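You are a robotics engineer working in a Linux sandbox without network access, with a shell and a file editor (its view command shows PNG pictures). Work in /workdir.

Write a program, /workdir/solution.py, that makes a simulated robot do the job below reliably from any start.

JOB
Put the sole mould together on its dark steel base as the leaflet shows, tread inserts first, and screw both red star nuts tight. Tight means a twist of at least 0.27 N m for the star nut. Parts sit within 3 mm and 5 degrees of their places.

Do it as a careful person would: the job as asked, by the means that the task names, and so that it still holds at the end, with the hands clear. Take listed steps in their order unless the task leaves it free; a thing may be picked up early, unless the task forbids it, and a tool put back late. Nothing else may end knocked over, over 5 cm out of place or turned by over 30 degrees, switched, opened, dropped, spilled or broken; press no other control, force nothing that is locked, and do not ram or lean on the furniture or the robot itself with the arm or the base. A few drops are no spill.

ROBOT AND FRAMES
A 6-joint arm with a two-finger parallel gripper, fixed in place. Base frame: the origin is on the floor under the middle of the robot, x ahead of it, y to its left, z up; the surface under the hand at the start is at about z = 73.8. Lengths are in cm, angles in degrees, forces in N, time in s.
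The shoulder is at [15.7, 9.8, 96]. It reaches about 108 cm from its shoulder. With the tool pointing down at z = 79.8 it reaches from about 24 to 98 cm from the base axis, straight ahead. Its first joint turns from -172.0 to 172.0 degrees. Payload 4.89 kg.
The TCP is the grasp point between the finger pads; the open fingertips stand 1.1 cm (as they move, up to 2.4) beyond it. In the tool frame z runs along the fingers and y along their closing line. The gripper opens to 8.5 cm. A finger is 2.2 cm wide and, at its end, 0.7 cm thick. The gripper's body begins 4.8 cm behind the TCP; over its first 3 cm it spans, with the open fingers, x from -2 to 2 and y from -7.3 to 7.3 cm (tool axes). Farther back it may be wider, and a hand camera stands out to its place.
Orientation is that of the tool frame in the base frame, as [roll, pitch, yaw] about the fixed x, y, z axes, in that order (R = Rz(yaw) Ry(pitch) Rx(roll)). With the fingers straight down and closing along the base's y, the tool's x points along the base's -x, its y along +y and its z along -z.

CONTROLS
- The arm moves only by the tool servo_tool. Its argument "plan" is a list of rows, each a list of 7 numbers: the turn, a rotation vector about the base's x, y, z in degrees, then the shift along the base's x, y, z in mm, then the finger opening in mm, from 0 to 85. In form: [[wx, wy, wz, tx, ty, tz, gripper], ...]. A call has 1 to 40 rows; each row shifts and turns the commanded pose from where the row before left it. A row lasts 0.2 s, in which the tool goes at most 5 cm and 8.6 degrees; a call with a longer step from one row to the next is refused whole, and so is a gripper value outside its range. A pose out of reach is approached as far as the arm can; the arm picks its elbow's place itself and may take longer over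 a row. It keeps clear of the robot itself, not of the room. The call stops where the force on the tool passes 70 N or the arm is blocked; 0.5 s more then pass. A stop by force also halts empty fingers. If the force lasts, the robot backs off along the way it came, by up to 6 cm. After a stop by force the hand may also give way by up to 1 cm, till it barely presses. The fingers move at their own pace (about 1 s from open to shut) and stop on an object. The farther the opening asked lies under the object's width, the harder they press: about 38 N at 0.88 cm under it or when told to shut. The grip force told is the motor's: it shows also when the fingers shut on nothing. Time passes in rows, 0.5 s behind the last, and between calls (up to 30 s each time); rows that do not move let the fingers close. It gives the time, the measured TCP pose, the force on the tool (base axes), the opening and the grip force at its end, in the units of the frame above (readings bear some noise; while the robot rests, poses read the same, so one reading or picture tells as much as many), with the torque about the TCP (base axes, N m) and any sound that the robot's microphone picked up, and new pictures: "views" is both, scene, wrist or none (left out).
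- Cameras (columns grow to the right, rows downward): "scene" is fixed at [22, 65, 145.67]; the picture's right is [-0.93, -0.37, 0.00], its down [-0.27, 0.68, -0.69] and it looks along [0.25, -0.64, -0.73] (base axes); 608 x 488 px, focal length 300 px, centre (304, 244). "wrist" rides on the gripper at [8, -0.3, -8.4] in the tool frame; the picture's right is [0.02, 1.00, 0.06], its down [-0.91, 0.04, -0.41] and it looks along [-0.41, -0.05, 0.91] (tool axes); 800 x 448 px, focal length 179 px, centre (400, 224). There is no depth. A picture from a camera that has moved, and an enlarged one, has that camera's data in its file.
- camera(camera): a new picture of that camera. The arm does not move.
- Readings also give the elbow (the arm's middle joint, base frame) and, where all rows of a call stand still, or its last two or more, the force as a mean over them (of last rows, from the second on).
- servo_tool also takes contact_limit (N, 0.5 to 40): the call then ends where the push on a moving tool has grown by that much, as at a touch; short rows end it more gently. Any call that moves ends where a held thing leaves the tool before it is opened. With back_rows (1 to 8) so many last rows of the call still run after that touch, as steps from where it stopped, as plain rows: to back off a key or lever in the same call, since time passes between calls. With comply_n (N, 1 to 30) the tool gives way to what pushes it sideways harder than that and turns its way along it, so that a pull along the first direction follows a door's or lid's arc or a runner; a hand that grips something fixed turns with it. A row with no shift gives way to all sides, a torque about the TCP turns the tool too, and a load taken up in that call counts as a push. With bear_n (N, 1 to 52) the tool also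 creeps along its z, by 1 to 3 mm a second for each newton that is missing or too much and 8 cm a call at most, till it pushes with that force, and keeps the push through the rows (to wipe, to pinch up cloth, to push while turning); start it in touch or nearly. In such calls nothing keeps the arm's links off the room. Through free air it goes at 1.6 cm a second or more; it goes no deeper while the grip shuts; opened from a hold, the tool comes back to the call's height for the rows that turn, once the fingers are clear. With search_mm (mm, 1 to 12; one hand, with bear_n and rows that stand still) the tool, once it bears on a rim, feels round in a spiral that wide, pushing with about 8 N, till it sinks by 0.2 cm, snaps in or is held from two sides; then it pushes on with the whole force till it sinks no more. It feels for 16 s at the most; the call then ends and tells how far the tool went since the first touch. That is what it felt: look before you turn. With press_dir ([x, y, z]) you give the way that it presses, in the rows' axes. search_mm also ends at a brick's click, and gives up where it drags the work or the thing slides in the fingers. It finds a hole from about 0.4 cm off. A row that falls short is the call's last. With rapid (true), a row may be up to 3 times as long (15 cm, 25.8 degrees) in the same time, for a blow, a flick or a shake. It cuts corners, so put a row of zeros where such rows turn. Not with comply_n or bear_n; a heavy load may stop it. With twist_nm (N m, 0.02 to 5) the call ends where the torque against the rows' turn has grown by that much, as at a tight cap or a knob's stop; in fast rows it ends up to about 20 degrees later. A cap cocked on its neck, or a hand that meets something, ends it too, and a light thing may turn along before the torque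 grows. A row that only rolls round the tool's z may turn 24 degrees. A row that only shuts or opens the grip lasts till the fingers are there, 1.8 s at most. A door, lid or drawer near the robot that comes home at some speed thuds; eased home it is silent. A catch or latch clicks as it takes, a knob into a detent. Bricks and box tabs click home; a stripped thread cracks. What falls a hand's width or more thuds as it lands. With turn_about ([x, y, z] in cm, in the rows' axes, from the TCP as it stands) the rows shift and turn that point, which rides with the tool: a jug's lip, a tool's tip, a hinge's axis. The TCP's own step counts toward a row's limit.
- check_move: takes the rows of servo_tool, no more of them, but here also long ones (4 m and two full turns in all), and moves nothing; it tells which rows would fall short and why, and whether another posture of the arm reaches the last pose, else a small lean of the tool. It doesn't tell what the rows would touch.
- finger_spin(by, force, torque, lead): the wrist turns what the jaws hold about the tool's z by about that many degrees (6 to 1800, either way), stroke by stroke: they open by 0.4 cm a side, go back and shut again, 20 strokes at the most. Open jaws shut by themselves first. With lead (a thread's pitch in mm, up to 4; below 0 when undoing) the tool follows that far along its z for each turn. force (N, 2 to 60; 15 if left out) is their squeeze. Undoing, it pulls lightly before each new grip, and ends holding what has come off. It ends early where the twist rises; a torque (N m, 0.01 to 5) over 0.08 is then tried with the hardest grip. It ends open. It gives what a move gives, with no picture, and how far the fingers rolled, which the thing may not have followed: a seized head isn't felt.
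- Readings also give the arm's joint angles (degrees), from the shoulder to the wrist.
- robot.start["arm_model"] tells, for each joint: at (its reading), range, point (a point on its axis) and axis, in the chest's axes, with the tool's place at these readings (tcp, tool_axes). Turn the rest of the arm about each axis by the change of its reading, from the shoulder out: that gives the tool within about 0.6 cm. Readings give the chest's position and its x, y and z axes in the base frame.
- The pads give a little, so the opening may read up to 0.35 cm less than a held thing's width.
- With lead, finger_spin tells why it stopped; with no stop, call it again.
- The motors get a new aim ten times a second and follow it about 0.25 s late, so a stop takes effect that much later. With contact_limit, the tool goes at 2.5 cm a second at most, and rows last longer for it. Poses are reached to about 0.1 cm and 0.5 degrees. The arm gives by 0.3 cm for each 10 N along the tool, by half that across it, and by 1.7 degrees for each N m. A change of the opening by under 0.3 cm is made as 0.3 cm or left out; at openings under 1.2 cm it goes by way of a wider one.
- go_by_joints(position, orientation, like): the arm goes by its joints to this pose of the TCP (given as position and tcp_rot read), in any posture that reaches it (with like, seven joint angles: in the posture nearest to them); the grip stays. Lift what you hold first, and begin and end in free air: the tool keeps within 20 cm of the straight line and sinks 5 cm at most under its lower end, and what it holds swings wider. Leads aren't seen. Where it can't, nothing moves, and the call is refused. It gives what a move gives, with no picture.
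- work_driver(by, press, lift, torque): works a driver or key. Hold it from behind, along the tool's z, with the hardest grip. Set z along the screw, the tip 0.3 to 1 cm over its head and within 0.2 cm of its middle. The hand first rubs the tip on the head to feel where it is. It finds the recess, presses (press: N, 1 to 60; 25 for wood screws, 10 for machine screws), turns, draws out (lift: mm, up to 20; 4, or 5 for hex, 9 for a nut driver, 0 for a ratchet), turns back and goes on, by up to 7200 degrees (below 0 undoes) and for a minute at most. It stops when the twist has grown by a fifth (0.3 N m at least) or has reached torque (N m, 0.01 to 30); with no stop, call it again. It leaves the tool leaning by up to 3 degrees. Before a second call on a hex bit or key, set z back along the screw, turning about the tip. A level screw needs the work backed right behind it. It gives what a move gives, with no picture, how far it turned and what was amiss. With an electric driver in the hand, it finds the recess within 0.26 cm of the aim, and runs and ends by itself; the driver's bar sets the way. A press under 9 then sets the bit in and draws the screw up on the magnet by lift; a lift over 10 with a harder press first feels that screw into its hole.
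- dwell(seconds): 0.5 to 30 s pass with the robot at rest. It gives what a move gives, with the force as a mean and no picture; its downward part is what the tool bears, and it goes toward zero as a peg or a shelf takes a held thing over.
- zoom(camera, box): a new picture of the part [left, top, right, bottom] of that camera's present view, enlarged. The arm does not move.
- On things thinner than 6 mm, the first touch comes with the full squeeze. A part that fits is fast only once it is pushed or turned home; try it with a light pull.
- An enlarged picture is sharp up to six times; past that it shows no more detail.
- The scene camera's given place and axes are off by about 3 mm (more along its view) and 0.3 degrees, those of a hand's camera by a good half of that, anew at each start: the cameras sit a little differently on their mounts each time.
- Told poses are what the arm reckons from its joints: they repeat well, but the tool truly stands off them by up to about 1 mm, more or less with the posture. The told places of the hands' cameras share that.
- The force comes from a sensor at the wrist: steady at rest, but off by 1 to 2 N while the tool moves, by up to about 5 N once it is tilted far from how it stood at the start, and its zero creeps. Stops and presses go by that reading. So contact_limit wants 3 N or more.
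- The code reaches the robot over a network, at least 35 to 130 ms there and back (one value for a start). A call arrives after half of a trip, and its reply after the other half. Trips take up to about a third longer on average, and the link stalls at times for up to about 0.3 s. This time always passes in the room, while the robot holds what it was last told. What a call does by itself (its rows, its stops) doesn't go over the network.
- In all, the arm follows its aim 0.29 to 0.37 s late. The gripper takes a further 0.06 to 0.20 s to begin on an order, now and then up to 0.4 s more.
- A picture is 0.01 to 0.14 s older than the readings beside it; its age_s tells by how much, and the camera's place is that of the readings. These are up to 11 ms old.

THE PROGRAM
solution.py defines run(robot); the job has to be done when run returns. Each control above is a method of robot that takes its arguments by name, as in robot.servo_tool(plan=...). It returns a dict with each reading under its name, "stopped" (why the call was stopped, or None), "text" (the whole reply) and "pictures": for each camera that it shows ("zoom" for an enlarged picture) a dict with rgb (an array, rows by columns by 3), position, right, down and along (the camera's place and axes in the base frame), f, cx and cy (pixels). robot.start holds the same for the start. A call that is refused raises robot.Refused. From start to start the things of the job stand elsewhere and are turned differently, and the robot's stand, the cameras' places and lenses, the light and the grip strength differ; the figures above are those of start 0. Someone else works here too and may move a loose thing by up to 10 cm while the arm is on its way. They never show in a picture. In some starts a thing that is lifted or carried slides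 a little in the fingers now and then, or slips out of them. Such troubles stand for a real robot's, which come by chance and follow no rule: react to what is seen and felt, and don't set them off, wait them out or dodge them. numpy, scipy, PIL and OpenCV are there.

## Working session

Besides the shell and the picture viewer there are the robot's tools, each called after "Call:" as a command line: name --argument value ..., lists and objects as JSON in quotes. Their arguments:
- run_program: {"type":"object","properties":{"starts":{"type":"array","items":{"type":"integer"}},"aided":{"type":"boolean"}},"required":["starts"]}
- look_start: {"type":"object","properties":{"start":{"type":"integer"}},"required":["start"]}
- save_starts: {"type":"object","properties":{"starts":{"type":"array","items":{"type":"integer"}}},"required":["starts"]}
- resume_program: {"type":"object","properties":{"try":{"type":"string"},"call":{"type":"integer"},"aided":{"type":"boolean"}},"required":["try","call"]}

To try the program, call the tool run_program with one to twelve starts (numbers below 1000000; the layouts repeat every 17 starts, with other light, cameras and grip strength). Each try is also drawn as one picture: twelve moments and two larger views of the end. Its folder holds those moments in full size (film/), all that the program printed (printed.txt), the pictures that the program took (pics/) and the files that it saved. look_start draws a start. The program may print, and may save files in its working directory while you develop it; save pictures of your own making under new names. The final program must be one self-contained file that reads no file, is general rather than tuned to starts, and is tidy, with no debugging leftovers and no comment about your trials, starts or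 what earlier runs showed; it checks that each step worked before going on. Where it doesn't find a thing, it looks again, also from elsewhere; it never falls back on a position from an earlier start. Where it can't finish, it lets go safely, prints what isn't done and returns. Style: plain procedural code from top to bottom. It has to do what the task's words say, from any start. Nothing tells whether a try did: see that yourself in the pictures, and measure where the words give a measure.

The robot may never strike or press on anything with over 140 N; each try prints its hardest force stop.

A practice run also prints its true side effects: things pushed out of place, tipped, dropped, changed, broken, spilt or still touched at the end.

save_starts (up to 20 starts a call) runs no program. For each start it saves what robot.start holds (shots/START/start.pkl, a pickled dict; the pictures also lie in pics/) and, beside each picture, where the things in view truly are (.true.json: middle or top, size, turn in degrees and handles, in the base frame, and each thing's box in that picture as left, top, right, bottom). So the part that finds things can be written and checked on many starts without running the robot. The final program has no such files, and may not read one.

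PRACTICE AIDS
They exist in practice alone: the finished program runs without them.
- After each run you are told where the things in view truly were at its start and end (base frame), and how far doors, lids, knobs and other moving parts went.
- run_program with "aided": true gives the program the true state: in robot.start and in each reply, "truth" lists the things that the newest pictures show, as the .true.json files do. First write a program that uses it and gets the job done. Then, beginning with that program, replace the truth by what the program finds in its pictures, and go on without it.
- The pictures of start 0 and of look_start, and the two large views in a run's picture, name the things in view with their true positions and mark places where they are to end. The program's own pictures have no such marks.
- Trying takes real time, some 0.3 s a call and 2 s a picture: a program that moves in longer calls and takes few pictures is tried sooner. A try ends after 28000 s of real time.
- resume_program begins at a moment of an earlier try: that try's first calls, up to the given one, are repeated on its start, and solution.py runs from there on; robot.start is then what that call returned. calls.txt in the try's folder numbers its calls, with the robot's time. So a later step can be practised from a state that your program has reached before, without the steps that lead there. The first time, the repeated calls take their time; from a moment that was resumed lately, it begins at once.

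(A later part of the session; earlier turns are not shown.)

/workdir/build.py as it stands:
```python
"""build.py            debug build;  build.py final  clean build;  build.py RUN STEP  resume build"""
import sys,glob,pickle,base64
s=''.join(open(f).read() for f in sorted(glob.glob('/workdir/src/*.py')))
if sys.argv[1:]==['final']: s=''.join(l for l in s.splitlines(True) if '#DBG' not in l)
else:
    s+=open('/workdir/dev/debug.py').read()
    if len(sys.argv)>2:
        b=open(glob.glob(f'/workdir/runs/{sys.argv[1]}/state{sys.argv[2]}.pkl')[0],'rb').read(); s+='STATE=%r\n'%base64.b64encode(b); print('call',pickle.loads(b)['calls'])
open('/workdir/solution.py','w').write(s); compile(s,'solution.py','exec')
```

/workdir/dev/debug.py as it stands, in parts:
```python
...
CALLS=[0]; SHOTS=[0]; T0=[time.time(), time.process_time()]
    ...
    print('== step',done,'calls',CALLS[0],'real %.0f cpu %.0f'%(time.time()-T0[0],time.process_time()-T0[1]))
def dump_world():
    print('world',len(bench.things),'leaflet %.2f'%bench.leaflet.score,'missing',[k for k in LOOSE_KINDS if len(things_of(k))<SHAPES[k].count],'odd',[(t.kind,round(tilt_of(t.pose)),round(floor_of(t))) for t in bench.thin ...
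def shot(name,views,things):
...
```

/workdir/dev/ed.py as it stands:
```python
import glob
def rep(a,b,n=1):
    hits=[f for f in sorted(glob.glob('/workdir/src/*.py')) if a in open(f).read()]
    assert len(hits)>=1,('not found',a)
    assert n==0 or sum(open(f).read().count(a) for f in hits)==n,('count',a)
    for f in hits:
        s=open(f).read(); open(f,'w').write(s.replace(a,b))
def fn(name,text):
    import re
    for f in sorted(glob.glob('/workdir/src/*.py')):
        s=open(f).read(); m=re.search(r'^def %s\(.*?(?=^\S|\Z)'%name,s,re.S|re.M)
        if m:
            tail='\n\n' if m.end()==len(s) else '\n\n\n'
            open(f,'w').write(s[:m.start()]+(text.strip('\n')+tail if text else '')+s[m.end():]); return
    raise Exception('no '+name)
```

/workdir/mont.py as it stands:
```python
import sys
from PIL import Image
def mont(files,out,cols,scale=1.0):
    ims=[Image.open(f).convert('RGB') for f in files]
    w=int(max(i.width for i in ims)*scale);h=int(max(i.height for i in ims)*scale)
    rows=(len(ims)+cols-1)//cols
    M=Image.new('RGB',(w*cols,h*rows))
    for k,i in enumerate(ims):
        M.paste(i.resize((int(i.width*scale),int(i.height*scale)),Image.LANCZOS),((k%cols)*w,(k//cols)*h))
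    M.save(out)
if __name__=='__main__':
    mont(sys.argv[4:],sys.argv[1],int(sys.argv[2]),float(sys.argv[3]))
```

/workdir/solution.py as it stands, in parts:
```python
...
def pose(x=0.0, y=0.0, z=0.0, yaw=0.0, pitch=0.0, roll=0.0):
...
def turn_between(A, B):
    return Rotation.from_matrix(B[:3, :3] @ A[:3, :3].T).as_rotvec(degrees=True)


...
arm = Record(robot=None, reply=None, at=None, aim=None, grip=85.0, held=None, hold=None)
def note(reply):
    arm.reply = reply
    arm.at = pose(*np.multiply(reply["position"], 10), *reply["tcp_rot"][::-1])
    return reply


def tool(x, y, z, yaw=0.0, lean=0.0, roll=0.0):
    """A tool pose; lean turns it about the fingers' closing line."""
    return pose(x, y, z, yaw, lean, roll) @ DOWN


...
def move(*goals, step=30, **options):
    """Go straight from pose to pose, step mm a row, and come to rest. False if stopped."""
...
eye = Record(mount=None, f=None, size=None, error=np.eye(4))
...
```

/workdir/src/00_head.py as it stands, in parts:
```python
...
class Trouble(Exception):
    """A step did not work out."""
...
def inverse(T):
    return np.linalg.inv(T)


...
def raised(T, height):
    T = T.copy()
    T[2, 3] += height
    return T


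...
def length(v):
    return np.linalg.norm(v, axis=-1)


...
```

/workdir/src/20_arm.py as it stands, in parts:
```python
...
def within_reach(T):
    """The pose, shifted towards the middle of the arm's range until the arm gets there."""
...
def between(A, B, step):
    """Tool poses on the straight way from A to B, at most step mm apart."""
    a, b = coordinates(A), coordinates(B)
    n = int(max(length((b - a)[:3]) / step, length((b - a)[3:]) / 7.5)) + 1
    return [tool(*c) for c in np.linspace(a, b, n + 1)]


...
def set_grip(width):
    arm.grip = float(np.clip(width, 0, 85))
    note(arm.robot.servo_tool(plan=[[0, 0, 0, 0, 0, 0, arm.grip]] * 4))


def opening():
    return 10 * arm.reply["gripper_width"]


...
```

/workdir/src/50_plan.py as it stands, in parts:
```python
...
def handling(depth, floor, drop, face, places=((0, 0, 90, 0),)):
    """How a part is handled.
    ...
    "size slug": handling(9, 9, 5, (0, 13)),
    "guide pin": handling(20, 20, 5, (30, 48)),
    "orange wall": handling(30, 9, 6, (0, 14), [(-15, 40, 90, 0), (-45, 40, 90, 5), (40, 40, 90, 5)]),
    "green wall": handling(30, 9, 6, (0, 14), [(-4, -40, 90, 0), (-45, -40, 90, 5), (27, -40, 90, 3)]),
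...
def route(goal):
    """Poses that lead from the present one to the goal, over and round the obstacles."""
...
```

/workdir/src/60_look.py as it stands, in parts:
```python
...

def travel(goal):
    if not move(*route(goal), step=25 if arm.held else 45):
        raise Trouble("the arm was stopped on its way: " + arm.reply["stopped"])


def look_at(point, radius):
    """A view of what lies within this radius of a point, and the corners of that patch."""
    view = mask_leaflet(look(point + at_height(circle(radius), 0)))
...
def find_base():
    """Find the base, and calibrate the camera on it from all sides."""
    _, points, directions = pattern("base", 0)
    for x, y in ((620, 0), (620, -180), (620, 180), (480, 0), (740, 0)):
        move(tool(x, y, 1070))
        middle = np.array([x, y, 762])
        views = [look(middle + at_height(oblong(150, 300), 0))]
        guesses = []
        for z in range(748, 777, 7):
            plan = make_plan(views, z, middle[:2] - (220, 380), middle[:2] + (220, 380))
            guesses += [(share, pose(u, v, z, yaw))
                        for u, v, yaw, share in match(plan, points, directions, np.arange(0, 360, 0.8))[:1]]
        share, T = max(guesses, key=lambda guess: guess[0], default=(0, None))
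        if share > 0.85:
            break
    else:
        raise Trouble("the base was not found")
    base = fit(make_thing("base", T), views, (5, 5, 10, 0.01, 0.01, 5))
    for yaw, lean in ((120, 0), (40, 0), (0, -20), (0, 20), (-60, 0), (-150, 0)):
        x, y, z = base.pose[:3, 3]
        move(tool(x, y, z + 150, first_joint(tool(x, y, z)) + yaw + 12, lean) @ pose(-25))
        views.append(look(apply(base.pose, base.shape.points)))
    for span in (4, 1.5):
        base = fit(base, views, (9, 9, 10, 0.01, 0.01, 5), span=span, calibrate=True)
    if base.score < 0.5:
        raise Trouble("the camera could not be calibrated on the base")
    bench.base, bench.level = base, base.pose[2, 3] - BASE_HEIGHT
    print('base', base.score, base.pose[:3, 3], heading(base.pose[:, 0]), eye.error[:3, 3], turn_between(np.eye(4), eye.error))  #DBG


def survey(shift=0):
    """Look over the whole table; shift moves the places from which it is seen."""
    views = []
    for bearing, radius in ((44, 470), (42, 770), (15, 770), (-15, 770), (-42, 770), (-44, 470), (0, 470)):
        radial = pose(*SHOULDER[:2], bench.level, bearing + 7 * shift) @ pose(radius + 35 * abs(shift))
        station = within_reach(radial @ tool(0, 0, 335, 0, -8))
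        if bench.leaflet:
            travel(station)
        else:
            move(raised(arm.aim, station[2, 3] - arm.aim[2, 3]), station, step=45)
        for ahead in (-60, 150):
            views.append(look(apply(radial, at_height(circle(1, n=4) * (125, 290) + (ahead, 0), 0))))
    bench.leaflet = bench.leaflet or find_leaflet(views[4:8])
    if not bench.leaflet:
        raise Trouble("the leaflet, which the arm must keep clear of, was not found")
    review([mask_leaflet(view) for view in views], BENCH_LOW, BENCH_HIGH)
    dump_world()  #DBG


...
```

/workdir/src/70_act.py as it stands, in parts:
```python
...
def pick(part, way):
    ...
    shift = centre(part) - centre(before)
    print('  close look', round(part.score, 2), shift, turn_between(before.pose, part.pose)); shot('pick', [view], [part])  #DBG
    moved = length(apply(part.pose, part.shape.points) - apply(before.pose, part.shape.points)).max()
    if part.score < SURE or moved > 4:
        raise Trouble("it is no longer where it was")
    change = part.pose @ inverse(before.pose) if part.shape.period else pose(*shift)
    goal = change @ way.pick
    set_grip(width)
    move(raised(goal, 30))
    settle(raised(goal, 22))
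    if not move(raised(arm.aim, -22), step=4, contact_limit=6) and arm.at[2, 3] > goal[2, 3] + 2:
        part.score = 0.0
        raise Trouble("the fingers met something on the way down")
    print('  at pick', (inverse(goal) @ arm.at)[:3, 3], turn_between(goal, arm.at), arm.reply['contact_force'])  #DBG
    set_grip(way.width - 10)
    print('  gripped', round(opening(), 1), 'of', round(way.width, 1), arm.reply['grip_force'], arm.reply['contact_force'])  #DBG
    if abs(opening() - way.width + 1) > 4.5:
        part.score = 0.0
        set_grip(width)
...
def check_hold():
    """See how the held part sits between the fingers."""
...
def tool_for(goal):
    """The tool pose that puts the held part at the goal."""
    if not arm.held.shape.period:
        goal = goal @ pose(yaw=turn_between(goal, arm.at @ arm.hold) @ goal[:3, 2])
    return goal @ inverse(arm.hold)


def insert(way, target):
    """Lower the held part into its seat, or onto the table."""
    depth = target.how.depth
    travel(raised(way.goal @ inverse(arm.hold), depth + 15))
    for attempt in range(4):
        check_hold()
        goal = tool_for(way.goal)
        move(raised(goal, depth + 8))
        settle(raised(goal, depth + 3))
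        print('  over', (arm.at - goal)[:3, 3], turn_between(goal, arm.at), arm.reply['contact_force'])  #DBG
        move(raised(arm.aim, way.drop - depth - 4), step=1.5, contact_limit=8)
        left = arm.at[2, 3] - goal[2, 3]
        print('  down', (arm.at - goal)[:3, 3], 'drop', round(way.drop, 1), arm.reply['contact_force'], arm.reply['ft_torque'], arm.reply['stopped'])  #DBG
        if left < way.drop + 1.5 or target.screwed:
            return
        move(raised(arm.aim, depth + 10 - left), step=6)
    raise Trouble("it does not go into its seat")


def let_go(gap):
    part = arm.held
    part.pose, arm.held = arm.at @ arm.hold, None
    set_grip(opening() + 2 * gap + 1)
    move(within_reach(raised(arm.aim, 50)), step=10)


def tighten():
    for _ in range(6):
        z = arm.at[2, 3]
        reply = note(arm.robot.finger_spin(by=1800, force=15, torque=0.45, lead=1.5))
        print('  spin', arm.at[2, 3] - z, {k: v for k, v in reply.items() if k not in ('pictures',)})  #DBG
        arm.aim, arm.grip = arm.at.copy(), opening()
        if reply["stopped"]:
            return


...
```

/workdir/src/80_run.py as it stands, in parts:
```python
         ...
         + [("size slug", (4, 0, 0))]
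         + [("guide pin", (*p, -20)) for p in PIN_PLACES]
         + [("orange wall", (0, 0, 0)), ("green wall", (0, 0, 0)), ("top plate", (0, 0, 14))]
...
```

Call:
run_program --starts '[9]'

```text
start 9: the program ran to its end; ended at 344 s after 184 calls; force stops 0; side effects: wj mould pin1 is still touched; picture: runs/011_start9/film.png
truly, at the start (base frame, cm): toe tread insert middle [38.8, 24.4, 74.2], turned -137.0 degrees; waist tread insert middle [76.0, 42.4, 74.2], turned 40.0 degrees; heel tread insert middle [69.0, -2.9, 74.2], turned 47.0 degrees; copper size slug middle [65.8, 9.1, 74.4], turned -101.0 degrees; green dotted mould wall middle [83.6, -50.2, 74.4], turned 81.0 degrees; orange dotted mould wall middle [54.2, 30.2, 74.4], turned -57.0 degrees; mould top plate middle [34.9, -11.1, 74.9], turned 130.0 degrees; guide pin middle [68.8, 32.3, 76.6], turned 180.0 degrees; guide pin middle [68.8, 27.3, 76.6], turned 180.0 degrees; vent pin middle [78.1, 22.8, 74.7], turned -17.0 degrees; sprue bush middle [69.8, 47.2, 75.3], turned 126.0 degrees; clamp collar middle [32.0, 7.6, 74.2], turned 81.0 degrees; guide pin middle [73.3, -31.7, 76.6], turned 180.0 degrees; guide pin middle [73.2, -36.7, 76.6], turned 180.0 degrees; vent pin middle [68.3, -13.4, 74.7], turned -42.0 degrees; clamp collar middle [60.9, -26.5, 74.2], turned -161.0 degrees
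truly, at the end (base frame, cm): toe tread insert middle [53.9, -12.8, 76.6], turned -90.0 degrees; waist tread insert middle [54.0, -7.4, 76.6], turned -90.0 degrees; heel tread insert middle [54.0, -1.6, 76.6], turned -90.0 degrees; copper size slug middle [54.0, -7.4, 76.8], turned -129.0 degrees; green dotted mould wall middle [83.6, -50.2, 74.4], turned 81.0 degrees; orange dotted mould wall middle [54.2, 30.2, 74.4], turned -57.0 degrees; mould top plate middle [34.9, -11.1, 74.9], turned 130.0 degrees; guide pin middle [68.8, 32.3, 76.6], turned 180.0 degrees; guide pin middle [58.5, 0.0, 79.5], turned 150.0 degrees; vent pin middle [78.1, 22.8, 74.7], turned -17.0 degrees; clamp collar middle [32.0, 7.6, 74.2], turned 81.0 degrees; guide pin middle [73.3, -31.7, 76.6], turned 180.0 degrees; guide pin middle [73.2, -36.7, 76.6], turned 180.0 degrees; vent pin middle [68.3, -13.4, 74.7], turned -42.0 degrees; clamp collar middle [60.9, -26.5, 74.2], turned -161.0 degrees; star nut middle [81.9, 29.1, 74.8], turned -169.0 degrees
46 -0.98 -0.09] [ 0.   -0.   -0.06]
  at pick [-0.03  0.07  0.64] [ 0.1  -0.1   0.15] [-0.4, 0.2, 0.2]
  gripped 15.6 of 16.0 34.5 [-0.5, 0.4, 0.2]
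  lifted 15.6 [-0.5, 0.4, -0.7] [-0.06, -0.08, -0.03]
  hold 0.98 [-0.38  0.03  0.42] [0.   2.71 0.  ] 15.6
  over [-0.31 -0.17 10.94] [ 0.09 -0.04 -0.1 ] [-0.3, 0.8, -0.2]
  down [ 0.39 -0.07  4.84] drop 4.5 [-1.0, 0.6, 6.0] [-0.03, 0.07, 0.03] None
  after 1.0 [ 0.05  0.17 -0.52] [-0.63 -0.1  -0.02]
== step 4 calls 139 real 198 cpu 26
guide pin t 261.2 calls 139 at [687.44 274.66 766.92] tilt 0 cost 2.1 pick [687.44 274.66 794.47  14.63   0.     0.  ] gaps 6 6 put [584.02   0.5  794.45 -15.37  -0.     0.01]
  close look 1.0 [ 0.09 -0.37  0.07] [ 0.    0.   -0.07]
  at pick [0.1  0.55 0.73] [ 0.1   0.03 -0.03] [-0.1, 0.3, 0.4]
  gripped 12.0 of 12.0 37.5 [0.1, 0.4, 0.3]
  lifted 12.0 [0.1, 0.6, -0.6] [-0.08, 0.0, -0.03]
  hold 0.99 [ 0.39  0.02 -0.05] [ 0.22  0.2  -0.  ] 12.0
  over [-0.38 -0.23 22.03] [0.1  0.09 0.  ] [0.3, 0.5, -0.1]
  down [ 0.52 -0.33  2.23] drop 0 [0.0, 0.3, 0.9] [-0.05, -0.01, 0.0] stopped in row 18: the force on the tool changed by as much as was asked; the commanded pose now lies on the row's line, as far along as the tool got
  hold 0.96 [-0.1   0.24 -0.26] [-0.01  0.03  0.  ] 12.0
  over [ 0.39 -0.14 22.7 ] [0.12 0.11 0.  ] [-0.1, 0.3, -0.5]
  down [ 0.29 -0.04  2.3 ] drop 0 [-0.3, 0.5, 0.1] [-0.06, -0.03, 0.0] stopped in row 19: the force on the tool changed by as much as was asked; the commanded pose now lies on the row's line, as far along as the tool got
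  hold 0.96 [ 0.19 -0.02  0.13] [-0.04 -0.08  0.  ] 12.0
  over [ 0.67  0.48 22.67] [0.14 0.03 0.  ] [0.7, 0.3, -0.3]
  down [ 0.47 -0.12  2.37] drop 0 [0.1, 0.0, 1.1] [-0.08, -0.02, 0.0] stopped in row 18: the force on the tool changed by as much as was asked; the commanded pose now lies on the row's line, as far along as the tool got
  hold 0.98 [-0.06  0.16 -0.09] [-0.03  0.19  0.  ] 12.0
  over [ 0.44  0.09 22.26] [0.07 0.03 0.  ] [0.0, 0.3, -0.5]
  down [ 0.64 -0.11  2.36] drop 0 [-0.2, 0.6, 0.7] [-0.09, 0.0, -0.01] stopped in row 18: the force on the tool changed by as much as was asked; the commanded pose now lies on the row's line, as far along as the tool got
guide pin: it does not go into its seat
Stopped: it does not go into its seat. Not done: guide pin, guide pin, guide pin, guide pin, orange wall, green wall, top plate, vent pin, vent pin, sprue bush, collar, collar, star nut, star nut
END calls 184 real 252 cpu 27
```

```bash
cd /workdir; head -36 runs/011_start9/printed.txt | cut -c1-200; python mont.py pics/a.png 3 0.7 $(ls runs/011_start9/d0*.jpg | head -15)
```

```text
base 0.7866449511400652 [539.57 -69.22 760.65] -90.3664449156984 [-1.27 -1.    0.47] [ 0.13 -0.13 -0.05]
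world 19 leaflet 0.93 missing ['top plate'] odd [] min score 0.76
== step 0 calls 35 real 55 cpu 23
waist insert t 52.6 calls 35 at [761.77 425.8  741.  ] tilt 0 cost 7.6 pick [755.28 420.08 758.2   39.82  -0.     0.  ] gaps 6 6 put [538.14 -66.21 782.35 -90.37   0.    -0.  ]
  close look 0.96 [ 0.09 -0.74 -0.01] [ 0.   -0.   -0.11]
  at pick [ 1.86 -0.73  1.89] [-0.16 -0.12 -0.12] [-0.3, 0.2, 0.6]
  gripped 51.6 of 51.5 37.9 [-0.9, -0.7, 3.4]
  lifted 51.6 [-0.4, 0.6, -2.9] [-0.11, -0.04, -0.04]
  hold 0.96 [0.29 0.11 0.4 ] [ 0.04 -0.76  0.16] 51.6
  over [-1.8  -3.18  8.61] [0.14 0.14 0.01] [-0.4, 1.0, -1.6]
  down [-1.5  -2.98  6.71] drop 0 [-0.3, 0.3, -2.6] [-0.02, -0.04, 0.0] stopped in row 5: the force on the tool changed by as much as was asked; the commanded pose now lies on the row's line, as far a
  hold 0.95 [-0.24  0.12  0.3 ] [ 0.04 -0.11 -0.02] 51.6
  over [-0.17  0.01  9.99] [ 0.13 -0.32 -0.08] [0.2, 0.4, -2.1]
  down [ 0.13 -0.49 -0.01] drop 0 [-0.2, -4.3, 0.1] [-0.19, -0.03, -0.01] None
  after 0.97 [-0.05  0.06 -0.29] [-0.61 -0.1   0.2 ]
== step 1 calls 57 real 90 cpu 24
heel insert t 114.5 calls 57 at [690.9  -25.52 741.43] tilt 0 cost 5.0 pick [693.34 -23.04 760.16  46.85  -0.     0.  ] gaps 6 6 put [539.68 -21.22 783.73 -90.37   0.    -0.  ]
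  close look 0.92 [ 0.24 -0.43 -0.09] [ 0.   -0.    0.22]
  at pick [-0.08  0.17  0.87] [ 0.13  0.29 -0.17] [0.0, 0.1, 0.5]
  gripped 44.0 of 43.3 38.7 [-0.5, 0.5, 1.0]
  lifted 44.0 [0.1, 0.9, -2.1] [-0.13, 0.01, -0.02]
  hold 0.99 [ 1.09 -0.15 -0.39] [ 0.04 -0.83  0.11] 44.0
  over [0.78 0.47 9.  ] [-0.04 -0.16 -0.05] [0.3, 0.4, -1.6]
  down [0.28 0.67 7.2 ] drop 0 [-0.2, 0.5, -1.7] [-0.09, -0.03, 0.0] stopped in row 5: the force on the tool changed by as much as was asked; the commanded pose now lies on the row's line, as far alon
  hold 0.98 [ 0.69 -0.06 -0.25] [0.03 0.19 0.04] 44.0
  over [0.32 0.01 9.44] [ 0.16 -0.13 -0.09] [0.0, 0.6, -1.5]
  down [-0.58  0.31  6.44] drop 0 [-0.9, 1.3, -1.5] [0.03, -0.04, 0.01] stopped in row 5: the force on the tool changed by as much as was asked; the commanded pose now lies on the row's line, as far a
  hold 0.98 [-0.2  -0.05 -0.12] [ 0.04 -0.07 -0.07] 44.0
  over [-0.11 -0.18 10.56] [ 0.09 -0.08 -0.02] [-0.2, 0.6, -1.3]
  down [-0.31  0.42  1.16] drop 0 [-1.6, 1.4, 5.8] [-0.18, -0.08, -0.01] None
  after 0.99 [0.11 0.08 0.97] [-0.71  0.85 -0.16]
== step 2 calls 95 real 142 cpu 25
toe insert t 178.6 calls 95 at [390.76 246.83 741.39] tilt 0 cost 8.1 pick [395.41 251.99 757.55  42.91  -0.     0.  ] gaps 6 3 put [ 539.83 -117.22  781.15   89.63   -0.      0.  ]
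  close look 0.93 [-0.14 -0.22  0.31] [ 0.   -0.   -0.15]
  at pick [-0.71 -0.87  0.06] [-0.23 -0.34  0.54] [-0.2, 0.3, 0.8]
  gripped 58.8 of 57.3 39.8 [-0.5, 0.2, 0.7]
```

View /workdir/pics/a.png

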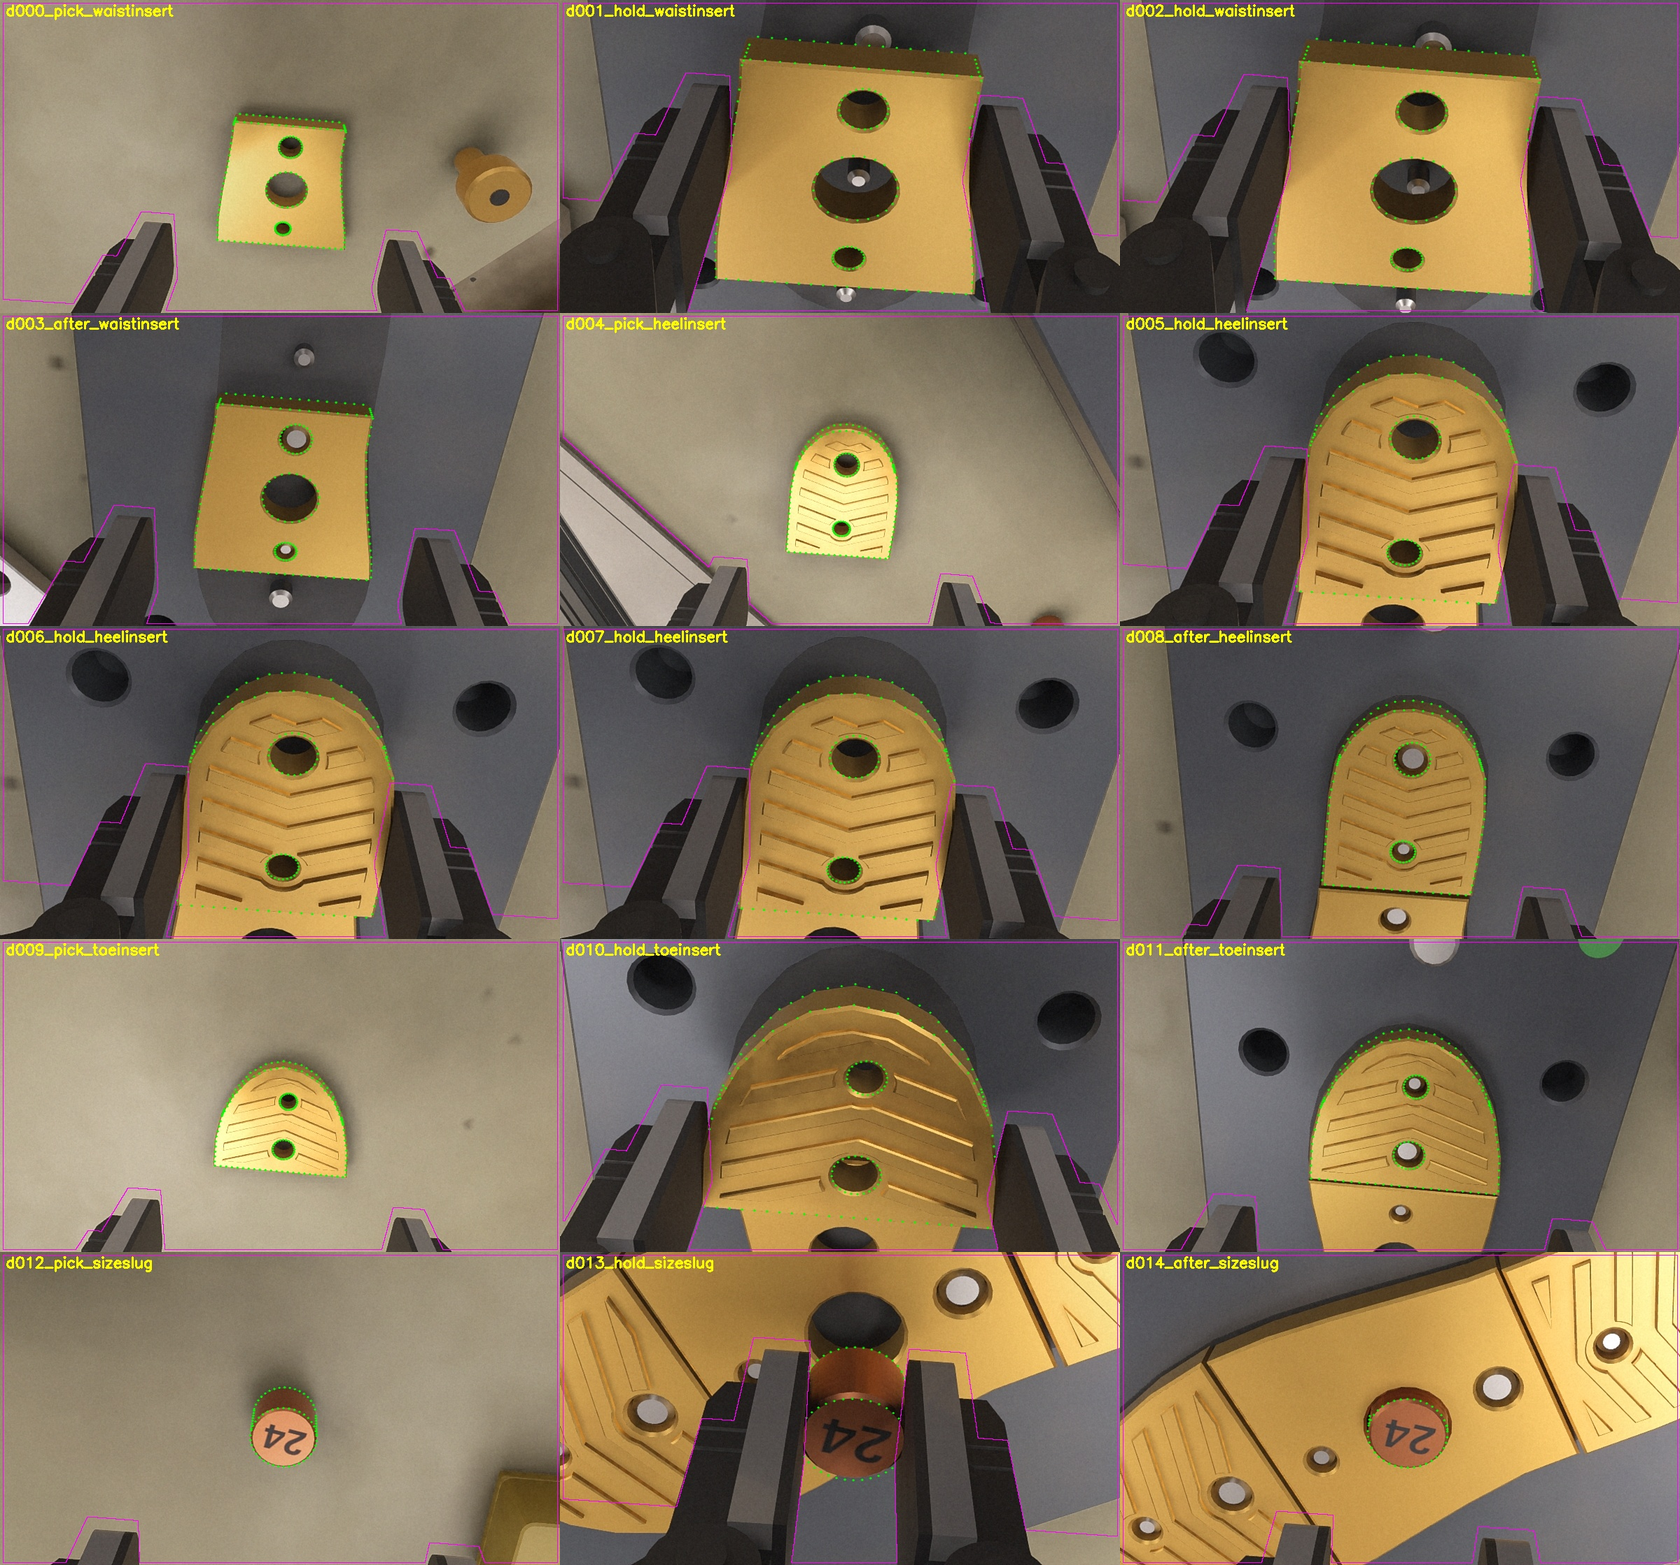

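```bash
cd /workdir && cat src/[0-3]*.py > solution.py; cat >> solution.py <<'E'
np.set_printoptions(suppress=True,precision=2,linewidth=200)
def run(robot):
    arm.robot=robot; note(robot.start); arm.aim=arm.at.copy()
    G=tool(600,-50,860,-90); move(G)
    def go(*d):
        r=note(robot.servo_tool(plan=[[0,0,0,*map(float,x),85] for x in d])); arm.aim=pose(*np.sum(d,0))@arm.aim; return (arm.at-arm.aim)[:3,3]
    print(arm.reply['text'])
    for ax in (0,1):
        e=np.eye(3)[ax]
        print('axis',ax,np.array([go(e*s)[ax] for s in [.2]*7+[-.2]*9]))
    print('still',np.array([go((0,0,0)) for _ in range(3)]).T)
    for k in range(3): print('updown',go((0,0,10)),go((0,0,-5),(0,0,-5)),go((0,0,-3)),go((0,0,-3)),go((0,0,6)))
    for d in ((10,10),(-10,10),(10,-10),(-10,-10)):
        a=go((*d,0)); P=[np.array([1,1,1])*x for x in (0,2,-1.6,1.2,-.9,.7,-.5,.3,0)]
        print('dither',a,go(*np.diff(P,axis=0)),go((0,0,-2),(0,0,-2)),go((0,0,-2),(0,0,-2)))
    for k in range(3):
        move(tool(500,300,1000,60),tool(700,-300,1070,-100),G,step=45); print('long',(arm.at-arm.aim)[:3,3],turn_between(arm.aim,arm.at))
E
```

```text
(no output)
```

Call:
run_program --starts '[0]'

```text
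start 0: the program ran to its end; ended at 104 s after 73 calls; force stops 0; side effects: none; picture: runs/012_start0/film.png
truly, at the start (base frame, cm): toe tread insert middle [72.8, 40.5, 74.2], turned -149.0 degrees; waist tread insert middle [55.5, 34.2, 74.2], turned -34.0 degrees; heel tread insert middle [93.9, 25.7, 74.2], turned 10.0 degrees; copper size slug middle [55.4, -8.9, 74.4], turned 26.0 degrees; green dotted mould wall middle [67.2, 22.8, 74.5], turned -115.0 degrees; orange dotted mould wall middle [71.4, -46.2, 74.5], turned 67.0 degrees; mould top plate middle [53.5, -35.8, 75.0], turned 167.0 degrees; guide pin middle [82.7, 34.2, 76.7], turned 174.0 degrees; guide pin middle [82.2, 29.2, 76.7], turned 174.0 degrees; sprue bush middle [92.6, 39.8, 75.4], turned -55.0 degrees; clamp collar middle [49.0, 0.8, 74.2], turned 75.0 degrees; guide pin middle [81.2, -30.0, 76.7], turned 174.0 degrees; guide pin middle [80.7, -34.9, 76.7], turned 174.0 degrees; vent pin middle [72.8, -50.8, 74.8], turned 131.0 degrees; clamp collar middle [90.0, 35.9, 74.2], turned -80.0 degrees; star nut middle [74.4, 10.5, 74.8], turned 82.0 degrees
truly, at the end (base frame, cm): toe tread insert middle [72.8, 40.5, 74.2], turned -149.0 degrees; waist tread insert middle [55.5, 34.2, 74.2], turned -34.0 degrees; heel tread insert middle [93.9, 25.7, 74.2], turned 10.0 degrees; copper size slug middle [55.4, -8.9, 74.4], turned 26.0 degrees; green dotted mould wall middle [67.2, 22.8, 74.5], turned -115.0 degrees; orange dotted mould wall middle [71.4, -46.2, 74.5], turned 67.0 degrees; mould top plate middle [53.5, -35.8, 75.0], turned 167.0 degrees; guide pin middle [82.7, 34.2, 76.7], turned 174.0 degrees; guide pin middle [82.2, 29.2, 76.7],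 turned 174.0 degrees; sprue bush middle [92.6, 39.8, 75.4], turned -55.0 degrees; clamp collar middle [49.0, 0.8, 74.2], turned 75.0 degrees; clamp collar middle [90.0, 35.9, 74.2], turned -80.0 degrees; star nut middle [74.4, 10.5, 74.8], turned 82.0 degrees; star nut middle [46.3, -13.4, 74.8], turned -2.0 degrees; mould leaflet middle [90.3, -1.3, 87.0], turned -98.0 degrees
time: 3.8
position: [59.99, -4.9, 86.06]
tcp_rot: [180.0, -0.1, 90.2]
contact_force: [-0.2, -0.1, 1.0]
mean force: [-0.21, 0.01, 0.87]
ft_torque: [0.01, -0.03, 0.02]
gripper_width: 8.53
grip_force: 0.1
joint angles: [-19.6, 18.2, 0.0, 113.5, 131.7, 89.9, 70.3]
elbow: [18.81, -3.8, 136.4]
joints allow a turn about the tool's z of: [100.0, -240.0]
chest position: [0.01, 0.0, 95.98]
chest axes: [[1.0, 0.0, 0.0], [0.0, 1.0, 0.0], [0.0, 0.0, 1.0]]
axis 0 [ 0.  -0.2 -0.4 -0.6  0.1 -0.1 -0.3 -0.1  0.1  0.3 -0.4 -0.2  0.   0.2  0.4 -0.7]
axis 1 [ 0.4  0.2 -0.   0.1 -0.1  0.6  0.4  0.6  0.8  0.2  0.4  0.6  0.8  1.   0.   0.2]
still [[-0.4 -0.4 -0.4]
 [ 0.2  0.2  0.2]
 [ 0.6  0.6  0.6]]
updown [-0.4  0.3  0.6] [-0.3  0.2  0.2] [-0.2  0.2  0.2] [-0.1  0.3  0.2] [-0.3  0.2  0.1]
updown [-0.3  0.2  0.4] [-0.4  0.4  0.6] [-0.1  0.2  0.4] [-0.2  0.3 -0.1] [-0.4  0.2  0.6]
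updown [-0.3  0.3  0.2] [0.  0.5 0.1] [-0.1  0.4  0.1] [0.  0.3 0.5] [-0.1  0.3  0.3]
dither [-0.8  0.3  0.2] [0.  0.7 0.6] [0.3 0.7 0.5] [-0.8  0.4  0.1]
dither [0.2 0.5 0.2] [0.3 0.6 0. ] [-0.1  0.7  0.7] [-0.1  0.6  0.4]
dither [-0.3  0.4  0.6] [ 0.1 -0.1  0.3] [0.1 0.1 0.1] [0. 0. 0.]
dither [0.1 0.5 0.1] [-0.3  0.5  0.3] [-0.3  0.3  0.1] [-0.2  0.6  0.3]
long [ 0.8 -0.2  1. ] [0.1 0.  0.1]
long [ 0.1 -0.1  2.7] [ 0.  -0.1  0.2]
long [-0.3 -1.   4.5] [0.2 0.1 0.1]
```

```bash
cd /workdir/dev && python - <<'E'
from ed import *
fn('settle','''
def settle(goal, tolerance):
    """Go to a pose nearby, and take out the error that the joints leave."""
    move(goal, step=15)
    for _ in range(4):
        error = (goal - arm.at)[:3, 3]
        if length(error * (1, 1, 0.5)) < tolerance:
            break
        move(pose(*0.8 * error) @ arm.aim, rest=0)
''')
fn('move','''
def move(*goals, step=30, rest=1, **options):
    """Go straight from pose to pose, step mm a row, then rest some rows. False if stopped."""
    aims = [arm.aim]
    for goal in goals:
        if not np.allclose(goal, aims[-1]):
            aims += between(aims[-1], goal, step)[1:]
    aims += [goals[-1]] * max(rest, len(aims) == 1)
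    rows = [np.r_[turn_between(A, B), (B - A)[:3, 3], arm.grip].tolist() for A, B in zip(aims, aims[1:])]
    for i in range(0, len(rows), 40):
        if note(arm.robot.servo_tool(plan=rows[i:i + 40], **options))["stopped"]:
            arm.aim = arm.at.copy()
            return False
    arm.aim = aims[-1]
    return True


def bear(force, rows=3, **options):
    """Push straight down with this force for some rows."""
    plan = [[0, 0, 0, 0, 0, 0, arm.grip]] * rows
    note(arm.robot.servo_tool(plan=plan, bear_n=force, press_dir=[0, 0, -1], **options))
    arm.aim = arm.at.copy()
''')
rep("arm.grip]] * 4))","arm.grip]]))")
fn('travel','''
def travel(goal):
    if not move(*route(goal), step=32 if arm.held else 48, rest=3):
        raise Trouble("the arm was stopped on its way: " + arm.reply["stopped"])
    if length((arm.at - arm.aim)[:3, 3]) > 1.2:
        arm.aim = arm.at.copy()
''')
rep("move(tool(x, y, 1070))","move(tool(x, y, 1070), rest=3)")
rep("lean) @ pose(-25))","lean) @ pose(-25), rest=3)")
rep("station, step=45)","station, step=48, rest=3)")
rep("move(within_reach(raised(arm.aim, 50)), step=10)","move(raised(arm.aim, 10), within_reach(raised(arm.aim, 50)), step=20, rest=3)")
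rep('''    move(raised(goal, 30))
    settle(raised(goal, 22))
''','''    settle(raised(goal, 22), 0.6)
''')
rep('("guide pin", (*p, -20))','("guide pin", (*p, -18))')
rep('handling(20, 20, 5, (30, 48))','handling(18, 18, 5, (30, 48))')
rep('handling(30, 9, 6,','handling(32, 9, 6,',2)
fn('insert','''
def insert(way, target):
    """Lower the held part into its seat, or onto the table."""
    depth = target.how.depth
    travel(raised(way.goal @ inverse(arm.hold), depth + 15))
    for attempt in range(4):
        check_hold()
        goal = tool_for(way.goal)
        settle(raised(goal, depth + 2.5), 0.3)
        print('  over', (arm.at - goal)[:3, 3], turn_between(goal, arm.at), arm.reply['contact_force'], arm.reply['time'])  #DBG
        move(raised(arm.aim, -4), raised(arm.aim, way.drop - depth - 3), step=2, contact_limit=10)
        left = arm.at[2, 3] - goal[2, 3]
        print('  down', (arm.at - goal)[:3, 3], 'drop', round(way.drop, 1), arm.reply['contact_force'], arm.reply['ft_torque'], str(arm.reply['stopped'])[:20], arm.reply['time'])  #DBG
        if left > way.drop + 1.5:
            bear(10, search_mm=2)
            print('  search', (arm.at - goal)[:3, 3], arm.reply['contact_force'], arm.reply['ft_torque'], arm.reply['stopped'], arm.reply['time'], extra())  #DBG
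            move(raised(arm.aim, goal[2, 3] + way.drop - 0.5 - arm.at[2, 3]), step=2, contact_limit=10)
            left = arm.at[2, 3] - goal[2, 3]
        if left < way.drop + 1.5 or target.screwed:
            return
        move(raised(arm.aim, depth + 10 - left), step=6, rest=3)
    raise Trouble("it does not go into its seat")
''')
rep("    dump_world()  #DBG","    dump_world(views)  #DBG")
s=open('debug.py').read()
s=s.replace("def dump_world():\n","""def extra():
    return [l for l in arm.reply['text'].split('\\n') if l.split(':')[0] not in ('time','position','tcp_rot','contact_force','mean force','ft_torque','gripper_width','grip_force','joint angles','elbow','chest position','chest axes',"joints allow a turn about the tool's z of")]
def pack(view):
    d=dict(vars(view)); d['rgb']=cv2.imencode('.png',view.rgb)[1]; d['free']=cv2.imencode('.png',view.free)[1]; return d
def dump_world(views):
    pickle.dump([pack(v) for v in views],open('survey%d.pkl'%CALLS[0],'wb'))
""")
open('debug.py','w').write(s)
rep("{k: v for k, v in reply.items() if k not in ('pictures',)})","reply['time'], reply['stopped'], opening(), reply['ft_torque'], list(reply), extra())")
E
cd ..; python build.py
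```

```text
(no output)
```

Call:
run_program --starts '[9,12]'

```text
start 9: the program ran to its end; ended at 412 s after 261 calls; force stops 0; side effects: none; picture: runs/013_start9/film.png
truly, at the start (base frame, cm): toe tread insert middle [38.8, 24.4, 74.2], turned -137.0 degrees; waist tread insert middle [76.0, 42.4, 74.2], turned 40.0 degrees; heel tread insert middle [69.0, -2.9, 74.2], turned 47.0 degrees; copper size slug middle [65.8, 9.1, 74.4], turned -101.0 degrees; green dotted mould wall middle [83.6, -50.2, 74.4], turned 81.0 degrees; orange dotted mould wall middle [54.2, 30.2, 74.4], turned -57.0 degrees; mould top plate middle [34.9, -11.1, 74.9], turned 130.0 degrees; guide pin middle [68.8, 32.3, 76.6], turned 180.0 degrees; guide pin middle [68.8, 27.3, 76.6], turned 180.0 degrees; vent pin middle [78.1, 22.8, 74.7], turned -17.0 degrees; sprue bush middle [69.8, 47.2, 75.3], turned 126.0 degrees; clamp collar middle [32.0, 7.6, 74.2], turned 81.0 degrees; guide pin middle [73.3, -31.7, 76.6], turned 180.0 degrees; guide pin middle [73.2, -36.7, 76.6], turned 180.0 degrees; vent pin middle [68.3, -13.4, 74.7], turned -42.0 degrees; clamp collar middle [60.9, -26.5, 74.2], turned -161.0 degrees
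truly, at the end (base frame, cm): toe tread insert middle [53.9, -12.9, 76.6], turned -90.0 degrees; waist tread insert middle [53.9, -7.4, 76.6], turned -90.0 degrees; heel tread insert middle [53.9, -1.6, 76.6], turned -91.0 degrees; copper size slug middle [53.9, -7.4, 76.8], turned -132.0 degrees; green dotted mould wall middle [83.6, -50.2, 74.4], turned 81.0 degrees; orange dotted mould wall middle [56.9, -7.0, 76.8], turned -91.0 degrees; mould top plate middle [34.9, -11.1, 74.9], turned 130.0 degrees; guide pin middle [49.6, 0.0, 76.8], turned 150.0 degrees; guide pin middle [58.5, 0.0, 76.8], turned 149.0 degrees; clamp collar middle [32.0, 7.6, 74.2], turned 81.0 degrees; guide pin middle [58.4, -14.0, 76.8], turned 179.0 degrees; guide pin middle [49.5, -14.0, 76.8], turned -166.0 degrees; vent pin middle [68.3, -13.4, 74.7], turned -42.0 degrees; clamp collar middle [60.9, -26.5, 74.2], turned -161.0 degrees; star nut middle [51.7, 13.0, 74.8], turned -95.0 degrees; mould leaflet middle [85.8, -10.6, 87.0], turned -91.0 degrees
0.2, -0.7] [-0.04, -0.04, -0.03]
  hold 0.94 [0.82 0.38 0.2 ] [-0.02  0.31  0.  ] 12.0
  over [-0.77 -0.23 20.56] [-0.23 -0.44  0.  ] [0.1, 0.3, -0.9] 321.1
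  down [-0.67 -0.03  0.16] drop 0 [-0.2, 0.9, 0.0] [-0.13, -0.04, -0.01] None 324.4
  after 0.99 [-0.21 -0.41  0.09] [ 0.35 -0.06  0.13]
== step 8 calls 200 real 234 cpu 32
orange wall t 327.5 calls 200 at [547.71 309.92 743.42] tilt 0 cost 7.1 pick [542.93 321.61 764.3  -56.69  -0.     0.  ] gaps 6 3 put [578.92 -54.44 788.56 -90.32  -0.    -0.01]
  close look 0.86 [-0.03 -1.05 -0.04] [0.01 0.   0.05]
  at pick [-0.44 -0.51  0.17] [-0.34 -0.22 -0.36] [0.3, 0.2, -0.1]
  gripped 33.6 of 32.5 40.1 [0.1, 0.7, 0.1]
  lifted 33.6 [0.1, 0.7, -2.9] [-0.06, 0.03, -0.02]
  hold 0.83 [ 0.19 -0.06 -0.5 ] [0.02 0.7  0.08] 33.6
  over [ 0.04 -0.59 34.85] [-0.2   0.31  0.04] [0.4, 0.6, -2.1] 353.8
  down [ 0.14 -0.19  5.25] drop 5.0 [0.3, 0.5, -2.3] [-0.06, 0.04, 0.0] None 357.8
  after 0.88 [-0.31 -0.37  1.17] [ 0.79 -0.42  0.05]
orange wall t 360.9 calls 223 at [576.12 -67.2  768.86] tilt 1 cost 12.7 pick [580.59 -54.82 792.21 -90.28  -0.    -5.  ] gaps 3 6 put [579.09 -54.12 790.93 -90.32  -0.79  -0.42]
  close look 0.88 [ 0.1  -0.3   0.01] [ 0.1   0.33 -0.13]
  at pick [-0.32  0.1   0.6 ] [-0.5  -0.03 -0.19] [0.2, -0.3, 0.1]
  gripped 34.0 of 32.5 39.3 [0.3, -0.1, -0.1]
  lifted 34.0 [0.8, -0.4, -3.0] [0.08, 0.12, -0.04]
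  hold 0.79 [ 0.27 -0.08  1.14] [-0.02 -0.66 -0.14] 34.0
  over [ 0.1  -0.31 34.69] [-0.37  0.06 -0.04] [0.5, -0.1, -1.9] 379.2
  down [-0.3   0.29  4.19] drop 5.2 [0.2, 0.1, -1.3] [0.05, 0.05, 0.01] None 383.3
  after 0.88 [ 0.41 -0.39  1.09] [ 0.91  0.22 -0.01]
orange wall t 386.4 calls 242 at [576.84 -67.22 768.77] tilt 1 cost 12.7 pick [581.33 -54.85 792.12 -90.33  -0.    -5.  ] gaps 3 6 put [578.83 -54.08 790.93 -90.32  -0.91   0.22]
  close look 0.81 [-0.04  0.23  0.16] [ 0.19  0.11 -0.12]
  at pick [-0.4   0.09  0.51] [-0.29 -0.01 -0.06] [0.5, -0.3, 0.5]
  gripped 33.6 of 32.5 39.3 [-0.4, -0.3, 4.4]
  lifted 33.6 [0.5, 0.4, -2.8] [-0.04, 0.07, -0.02]
  hold 0.81 [ 0.18 -0.08  0.93] [-0.03 -0.79  0.03] 33.6
  over [-0.31  0.07 34.18] [-0.58  0.19 -0.31] [0.5, 0.5, -2.5] 404.5
  down [0.39 0.07 4.58] drop 5.2 [0.0, 0.8, -1.8] [-0.1, -0.01, 0.01] None 408.6
  after 0.87 [ 0.22 -0.34  1.1 ] [ 1.02  0.11 -0.13]
Stopped: it could not be put in its seat. Not done: orange wall, green wall, top plate, vent pin, vent pin, sprue bush, collar, collar, star nut, star nut
END calls 261 real 294 cpu 35

start 12: the program ran to its end; ended at 396 s after 251 calls; force stops 0; side effects: none; picture: runs/013_start12/film.png
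truly, at the start (base frame, cm): toe tread insert middle [79.2, 1.4, 73.5], turned 13.0 degrees; waist tread insert middle [89.3, 39.7, 73.5], turned -156.0 degrees; heel tread insert middle [69.8, 37.8, 73.5], turned -171.0 degrees; copper size slug middle [88.2, -38.2, 73.7], turned -48.0 degrees; green dotted mould wall middle [96.3, 24.2, 73.7], turned -113.0 degrees; orange dotted mould wall middle [66.2, -43.2, 73.7], turned -116.0 degrees; mould top plate middle [48.7, -45.8, 74.2], turned -110.0 degrees; guide pin middle [85.1, 29.3, 75.9], turned 174.0 degrees; guide pin middle [84.5, 24.4, 75.9], turned 174.0 degrees; vent pin middle [83.4, 7.0, 74.0], turned 59.0 degrees; sprue bush middle [50.2, 9.9, 74.6], turned 108.0 degrees; clamp collar middle [78.7, -13.1, 73.5], turned -16.0 degrees; guide pin middle [83.0, -34.8, 75.9], turned 174.0 degrees; guide pin middle [82.5, -39.8, 75.9], turned 174.0 degrees; vent pin middle [59.7, -28.1, 74.0], turned -121.0 degrees; clamp collar middle [61.2, 15.5, 73.5], turned -179.0 degrees
truly, at the end (base frame, cm): toe tread insert middle [65.7, -14.2, 75.9], turned -96.0 degrees; waist tread insert middle [66.2, -8.7, 75.9], turned -96.0 degrees; heel tread insert middle [66.9, -2.9, 75.9], turned -96.0 degrees; copper size slug middle [66.2, -8.7, 76.1], turned -28.0 degrees; green dotted mould wall middle [96.3, 24.2, 73.7], turned -113.0 degrees; orange dotted mould wall middle [69.2, -8.7, 76.1], turned -96.0 degrees; mould top plate middle [48.7, -45.8, 74.2], turned -110.0 degrees; guide pin middle [62.8, -0.9, 76.1], turned 143.0 degrees; guide pin middle [71.5, -1.9, 76.1], turned 161.0 degrees; vent pin middle [83.4, 7.0, 74.0], turned 59.0 degrees; sprue bush middle [50.2, 9.9, 74.6], turned 108.0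 degrees; clamp collar middle [78.7, -13.1, 73.5], turned -16.0 degrees; guide pin middle [70.0, -15.8, 76.1], turned 174.0 degrees; guide pin middle [61.2, -14.8, 76.1], turned -172.0 degrees; clamp collar middle [61.2, 15.5, 73.5], turned -179.0 degrees; star nut middle [49.1, -7.8, 74.1], turned 55.0 degrees
.1] [-0.03, -0.03, -0.01]
  hold 0.98 [-0.48 -0.57  0.52] [-0.05 -0.18  0.  ] 12.0
  over [-0.06  0.11 20.43] [0.09 0.1  0.  ] [-0.2, -0.6, -0.2] 303.0
  down [0.14 0.01 0.03] drop 0 [0.0, 0.3, 2.8] [-0.03, 0.01, 0.01] None 306.3
  after 1.0 [-0.06 -0.09  0.03] [-0.05 -0.24 -0.02]
== step 8 calls 186 real 227 cpu 26
orange wall t 309.3 calls 186 at [ 670.76 -433.28  737.24] tilt 0 cost 6.1 pick [ 678.43 -423.24  758.12 -116.31   -0.      0.  ] gaps 6 6 put [703.62 -72.7  781.99 -96.39  -0.    -0.  ]
  close look 0.88 [-0.82  0.03  0.09] [ 0.   -0.   -0.01]
  at pick [ 0.27 -0.14 -0.09] [-0.4  -0.13 -0.38] [-0.1, -0.3, 0.0]
  gripped 33.6 of 32.5 51.5 [-0.4, 0.1, 0.2]
  lifted 33.6 [-0.2, 0.3, -3.3] [-0.04, -0.07, -0.01]
  hold 0.85 [ 0.61 -0.14 -0.52] [-0.02  0.32 -0.1 ] 33.6
  over [ 0.44 -0.15 34.41] [ 0.18 -0.34 -0.31] [-0.3, 0.2, -2.8] 333.7
  down [ 0.14 -0.35  5.21] drop 5.0 [-0.3, -0.2, -2.6] [0.06, -0.06, 0.03] None 337.7
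  after 0.86 [0.16 0.11 2.33] [ 0.95 -0.1   0.  ]
orange wall t 341.0 calls 207 at [699.99 -84.65 763.45] tilt 1 cost 8.4 pick [703.78 -72.6  786.53 -96.39  -0.     0.  ] gaps 6 6 put [703.66 -72.33 783.99 -96.39  -0.95   0.  ]
  close look 0.83 [-0.06 -0.4   0.04] [ 0.06 -0.3  -0.05]
  at pick [ 0.4  -0.25 -0.1 ] [ 0.06 -0.42 -0.26] [0.5, -0.2, 0.5]
  gripped 33.6 of 32.5 52.1 [0.2, 0.0, 0.6]
  lifted 33.6 [0.0, 0.2, -3.7] [0.0, -0.03, -0.01]
  hold 0.84 [ 0.   -0.39  1.65] [-0.01 -0.9  -0.15] 33.6
  over [-0.29 -0.24 34.86] [-0.3  -0.48 -0.16] [-0.1, -0.2, -3.0] 361.1
  down [0.21 0.16 2.76] drop 3.2 [0.0, 0.1, -2.4] [0.03, -0.02, 0.01] None 365.3
  after 0.85 [ 0.06 -0.06  2.03] [ 0.83 -0.18 -0.15]
orange wall t 368.9 calls 229 at [699.9  -84.82 763.15] tilt 1 cost 8.3 pick [703.71 -72.78 786.21 -96.54  -0.     0.  ] gaps 6 6 put [703.69 -72.37 783.99 -96.39  -0.85  -0.09]
  close look 0.8 [ 0.03 -0.07  0.08] [ 0.13 -0.18 -0.06]
  at pick [-0.75  0.41 -0.07] [ 0.07  0.16 -0.11] [0.1, -0.1, 0.4]
  gripped 33.6 of 32.5 51.7 [0.0, -0.1, 1.2]
  lifted 33.6 [-0.2, 0.6, -3.5] [-0.06, -0.05, -0.02]
  hold 0.82 [ 0.15 -0.45  1.52] [-0.02 -0.88  0.03] 33.6
  over [-0.01  0.07 34.03] [0.09 0.19 0.16] [-0.3, -0.1, -2.7] 388.6
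  down [ 0.19 -0.13  2.03] drop 3.2 [0.1, 0.1, -3.0] [0.0, -0.01, 0.02] None 392.9
  after 0.84 [0.15 0.04 2.43] [ 0.93 -0.18  0.06]
Stopped: it could not be put in its seat. Not done: orange wall, green wall, top plate, vent pin, vent pin, sprue bush, collar, collar, star nut, star nut
END calls 251 real 291 cpu 27
```

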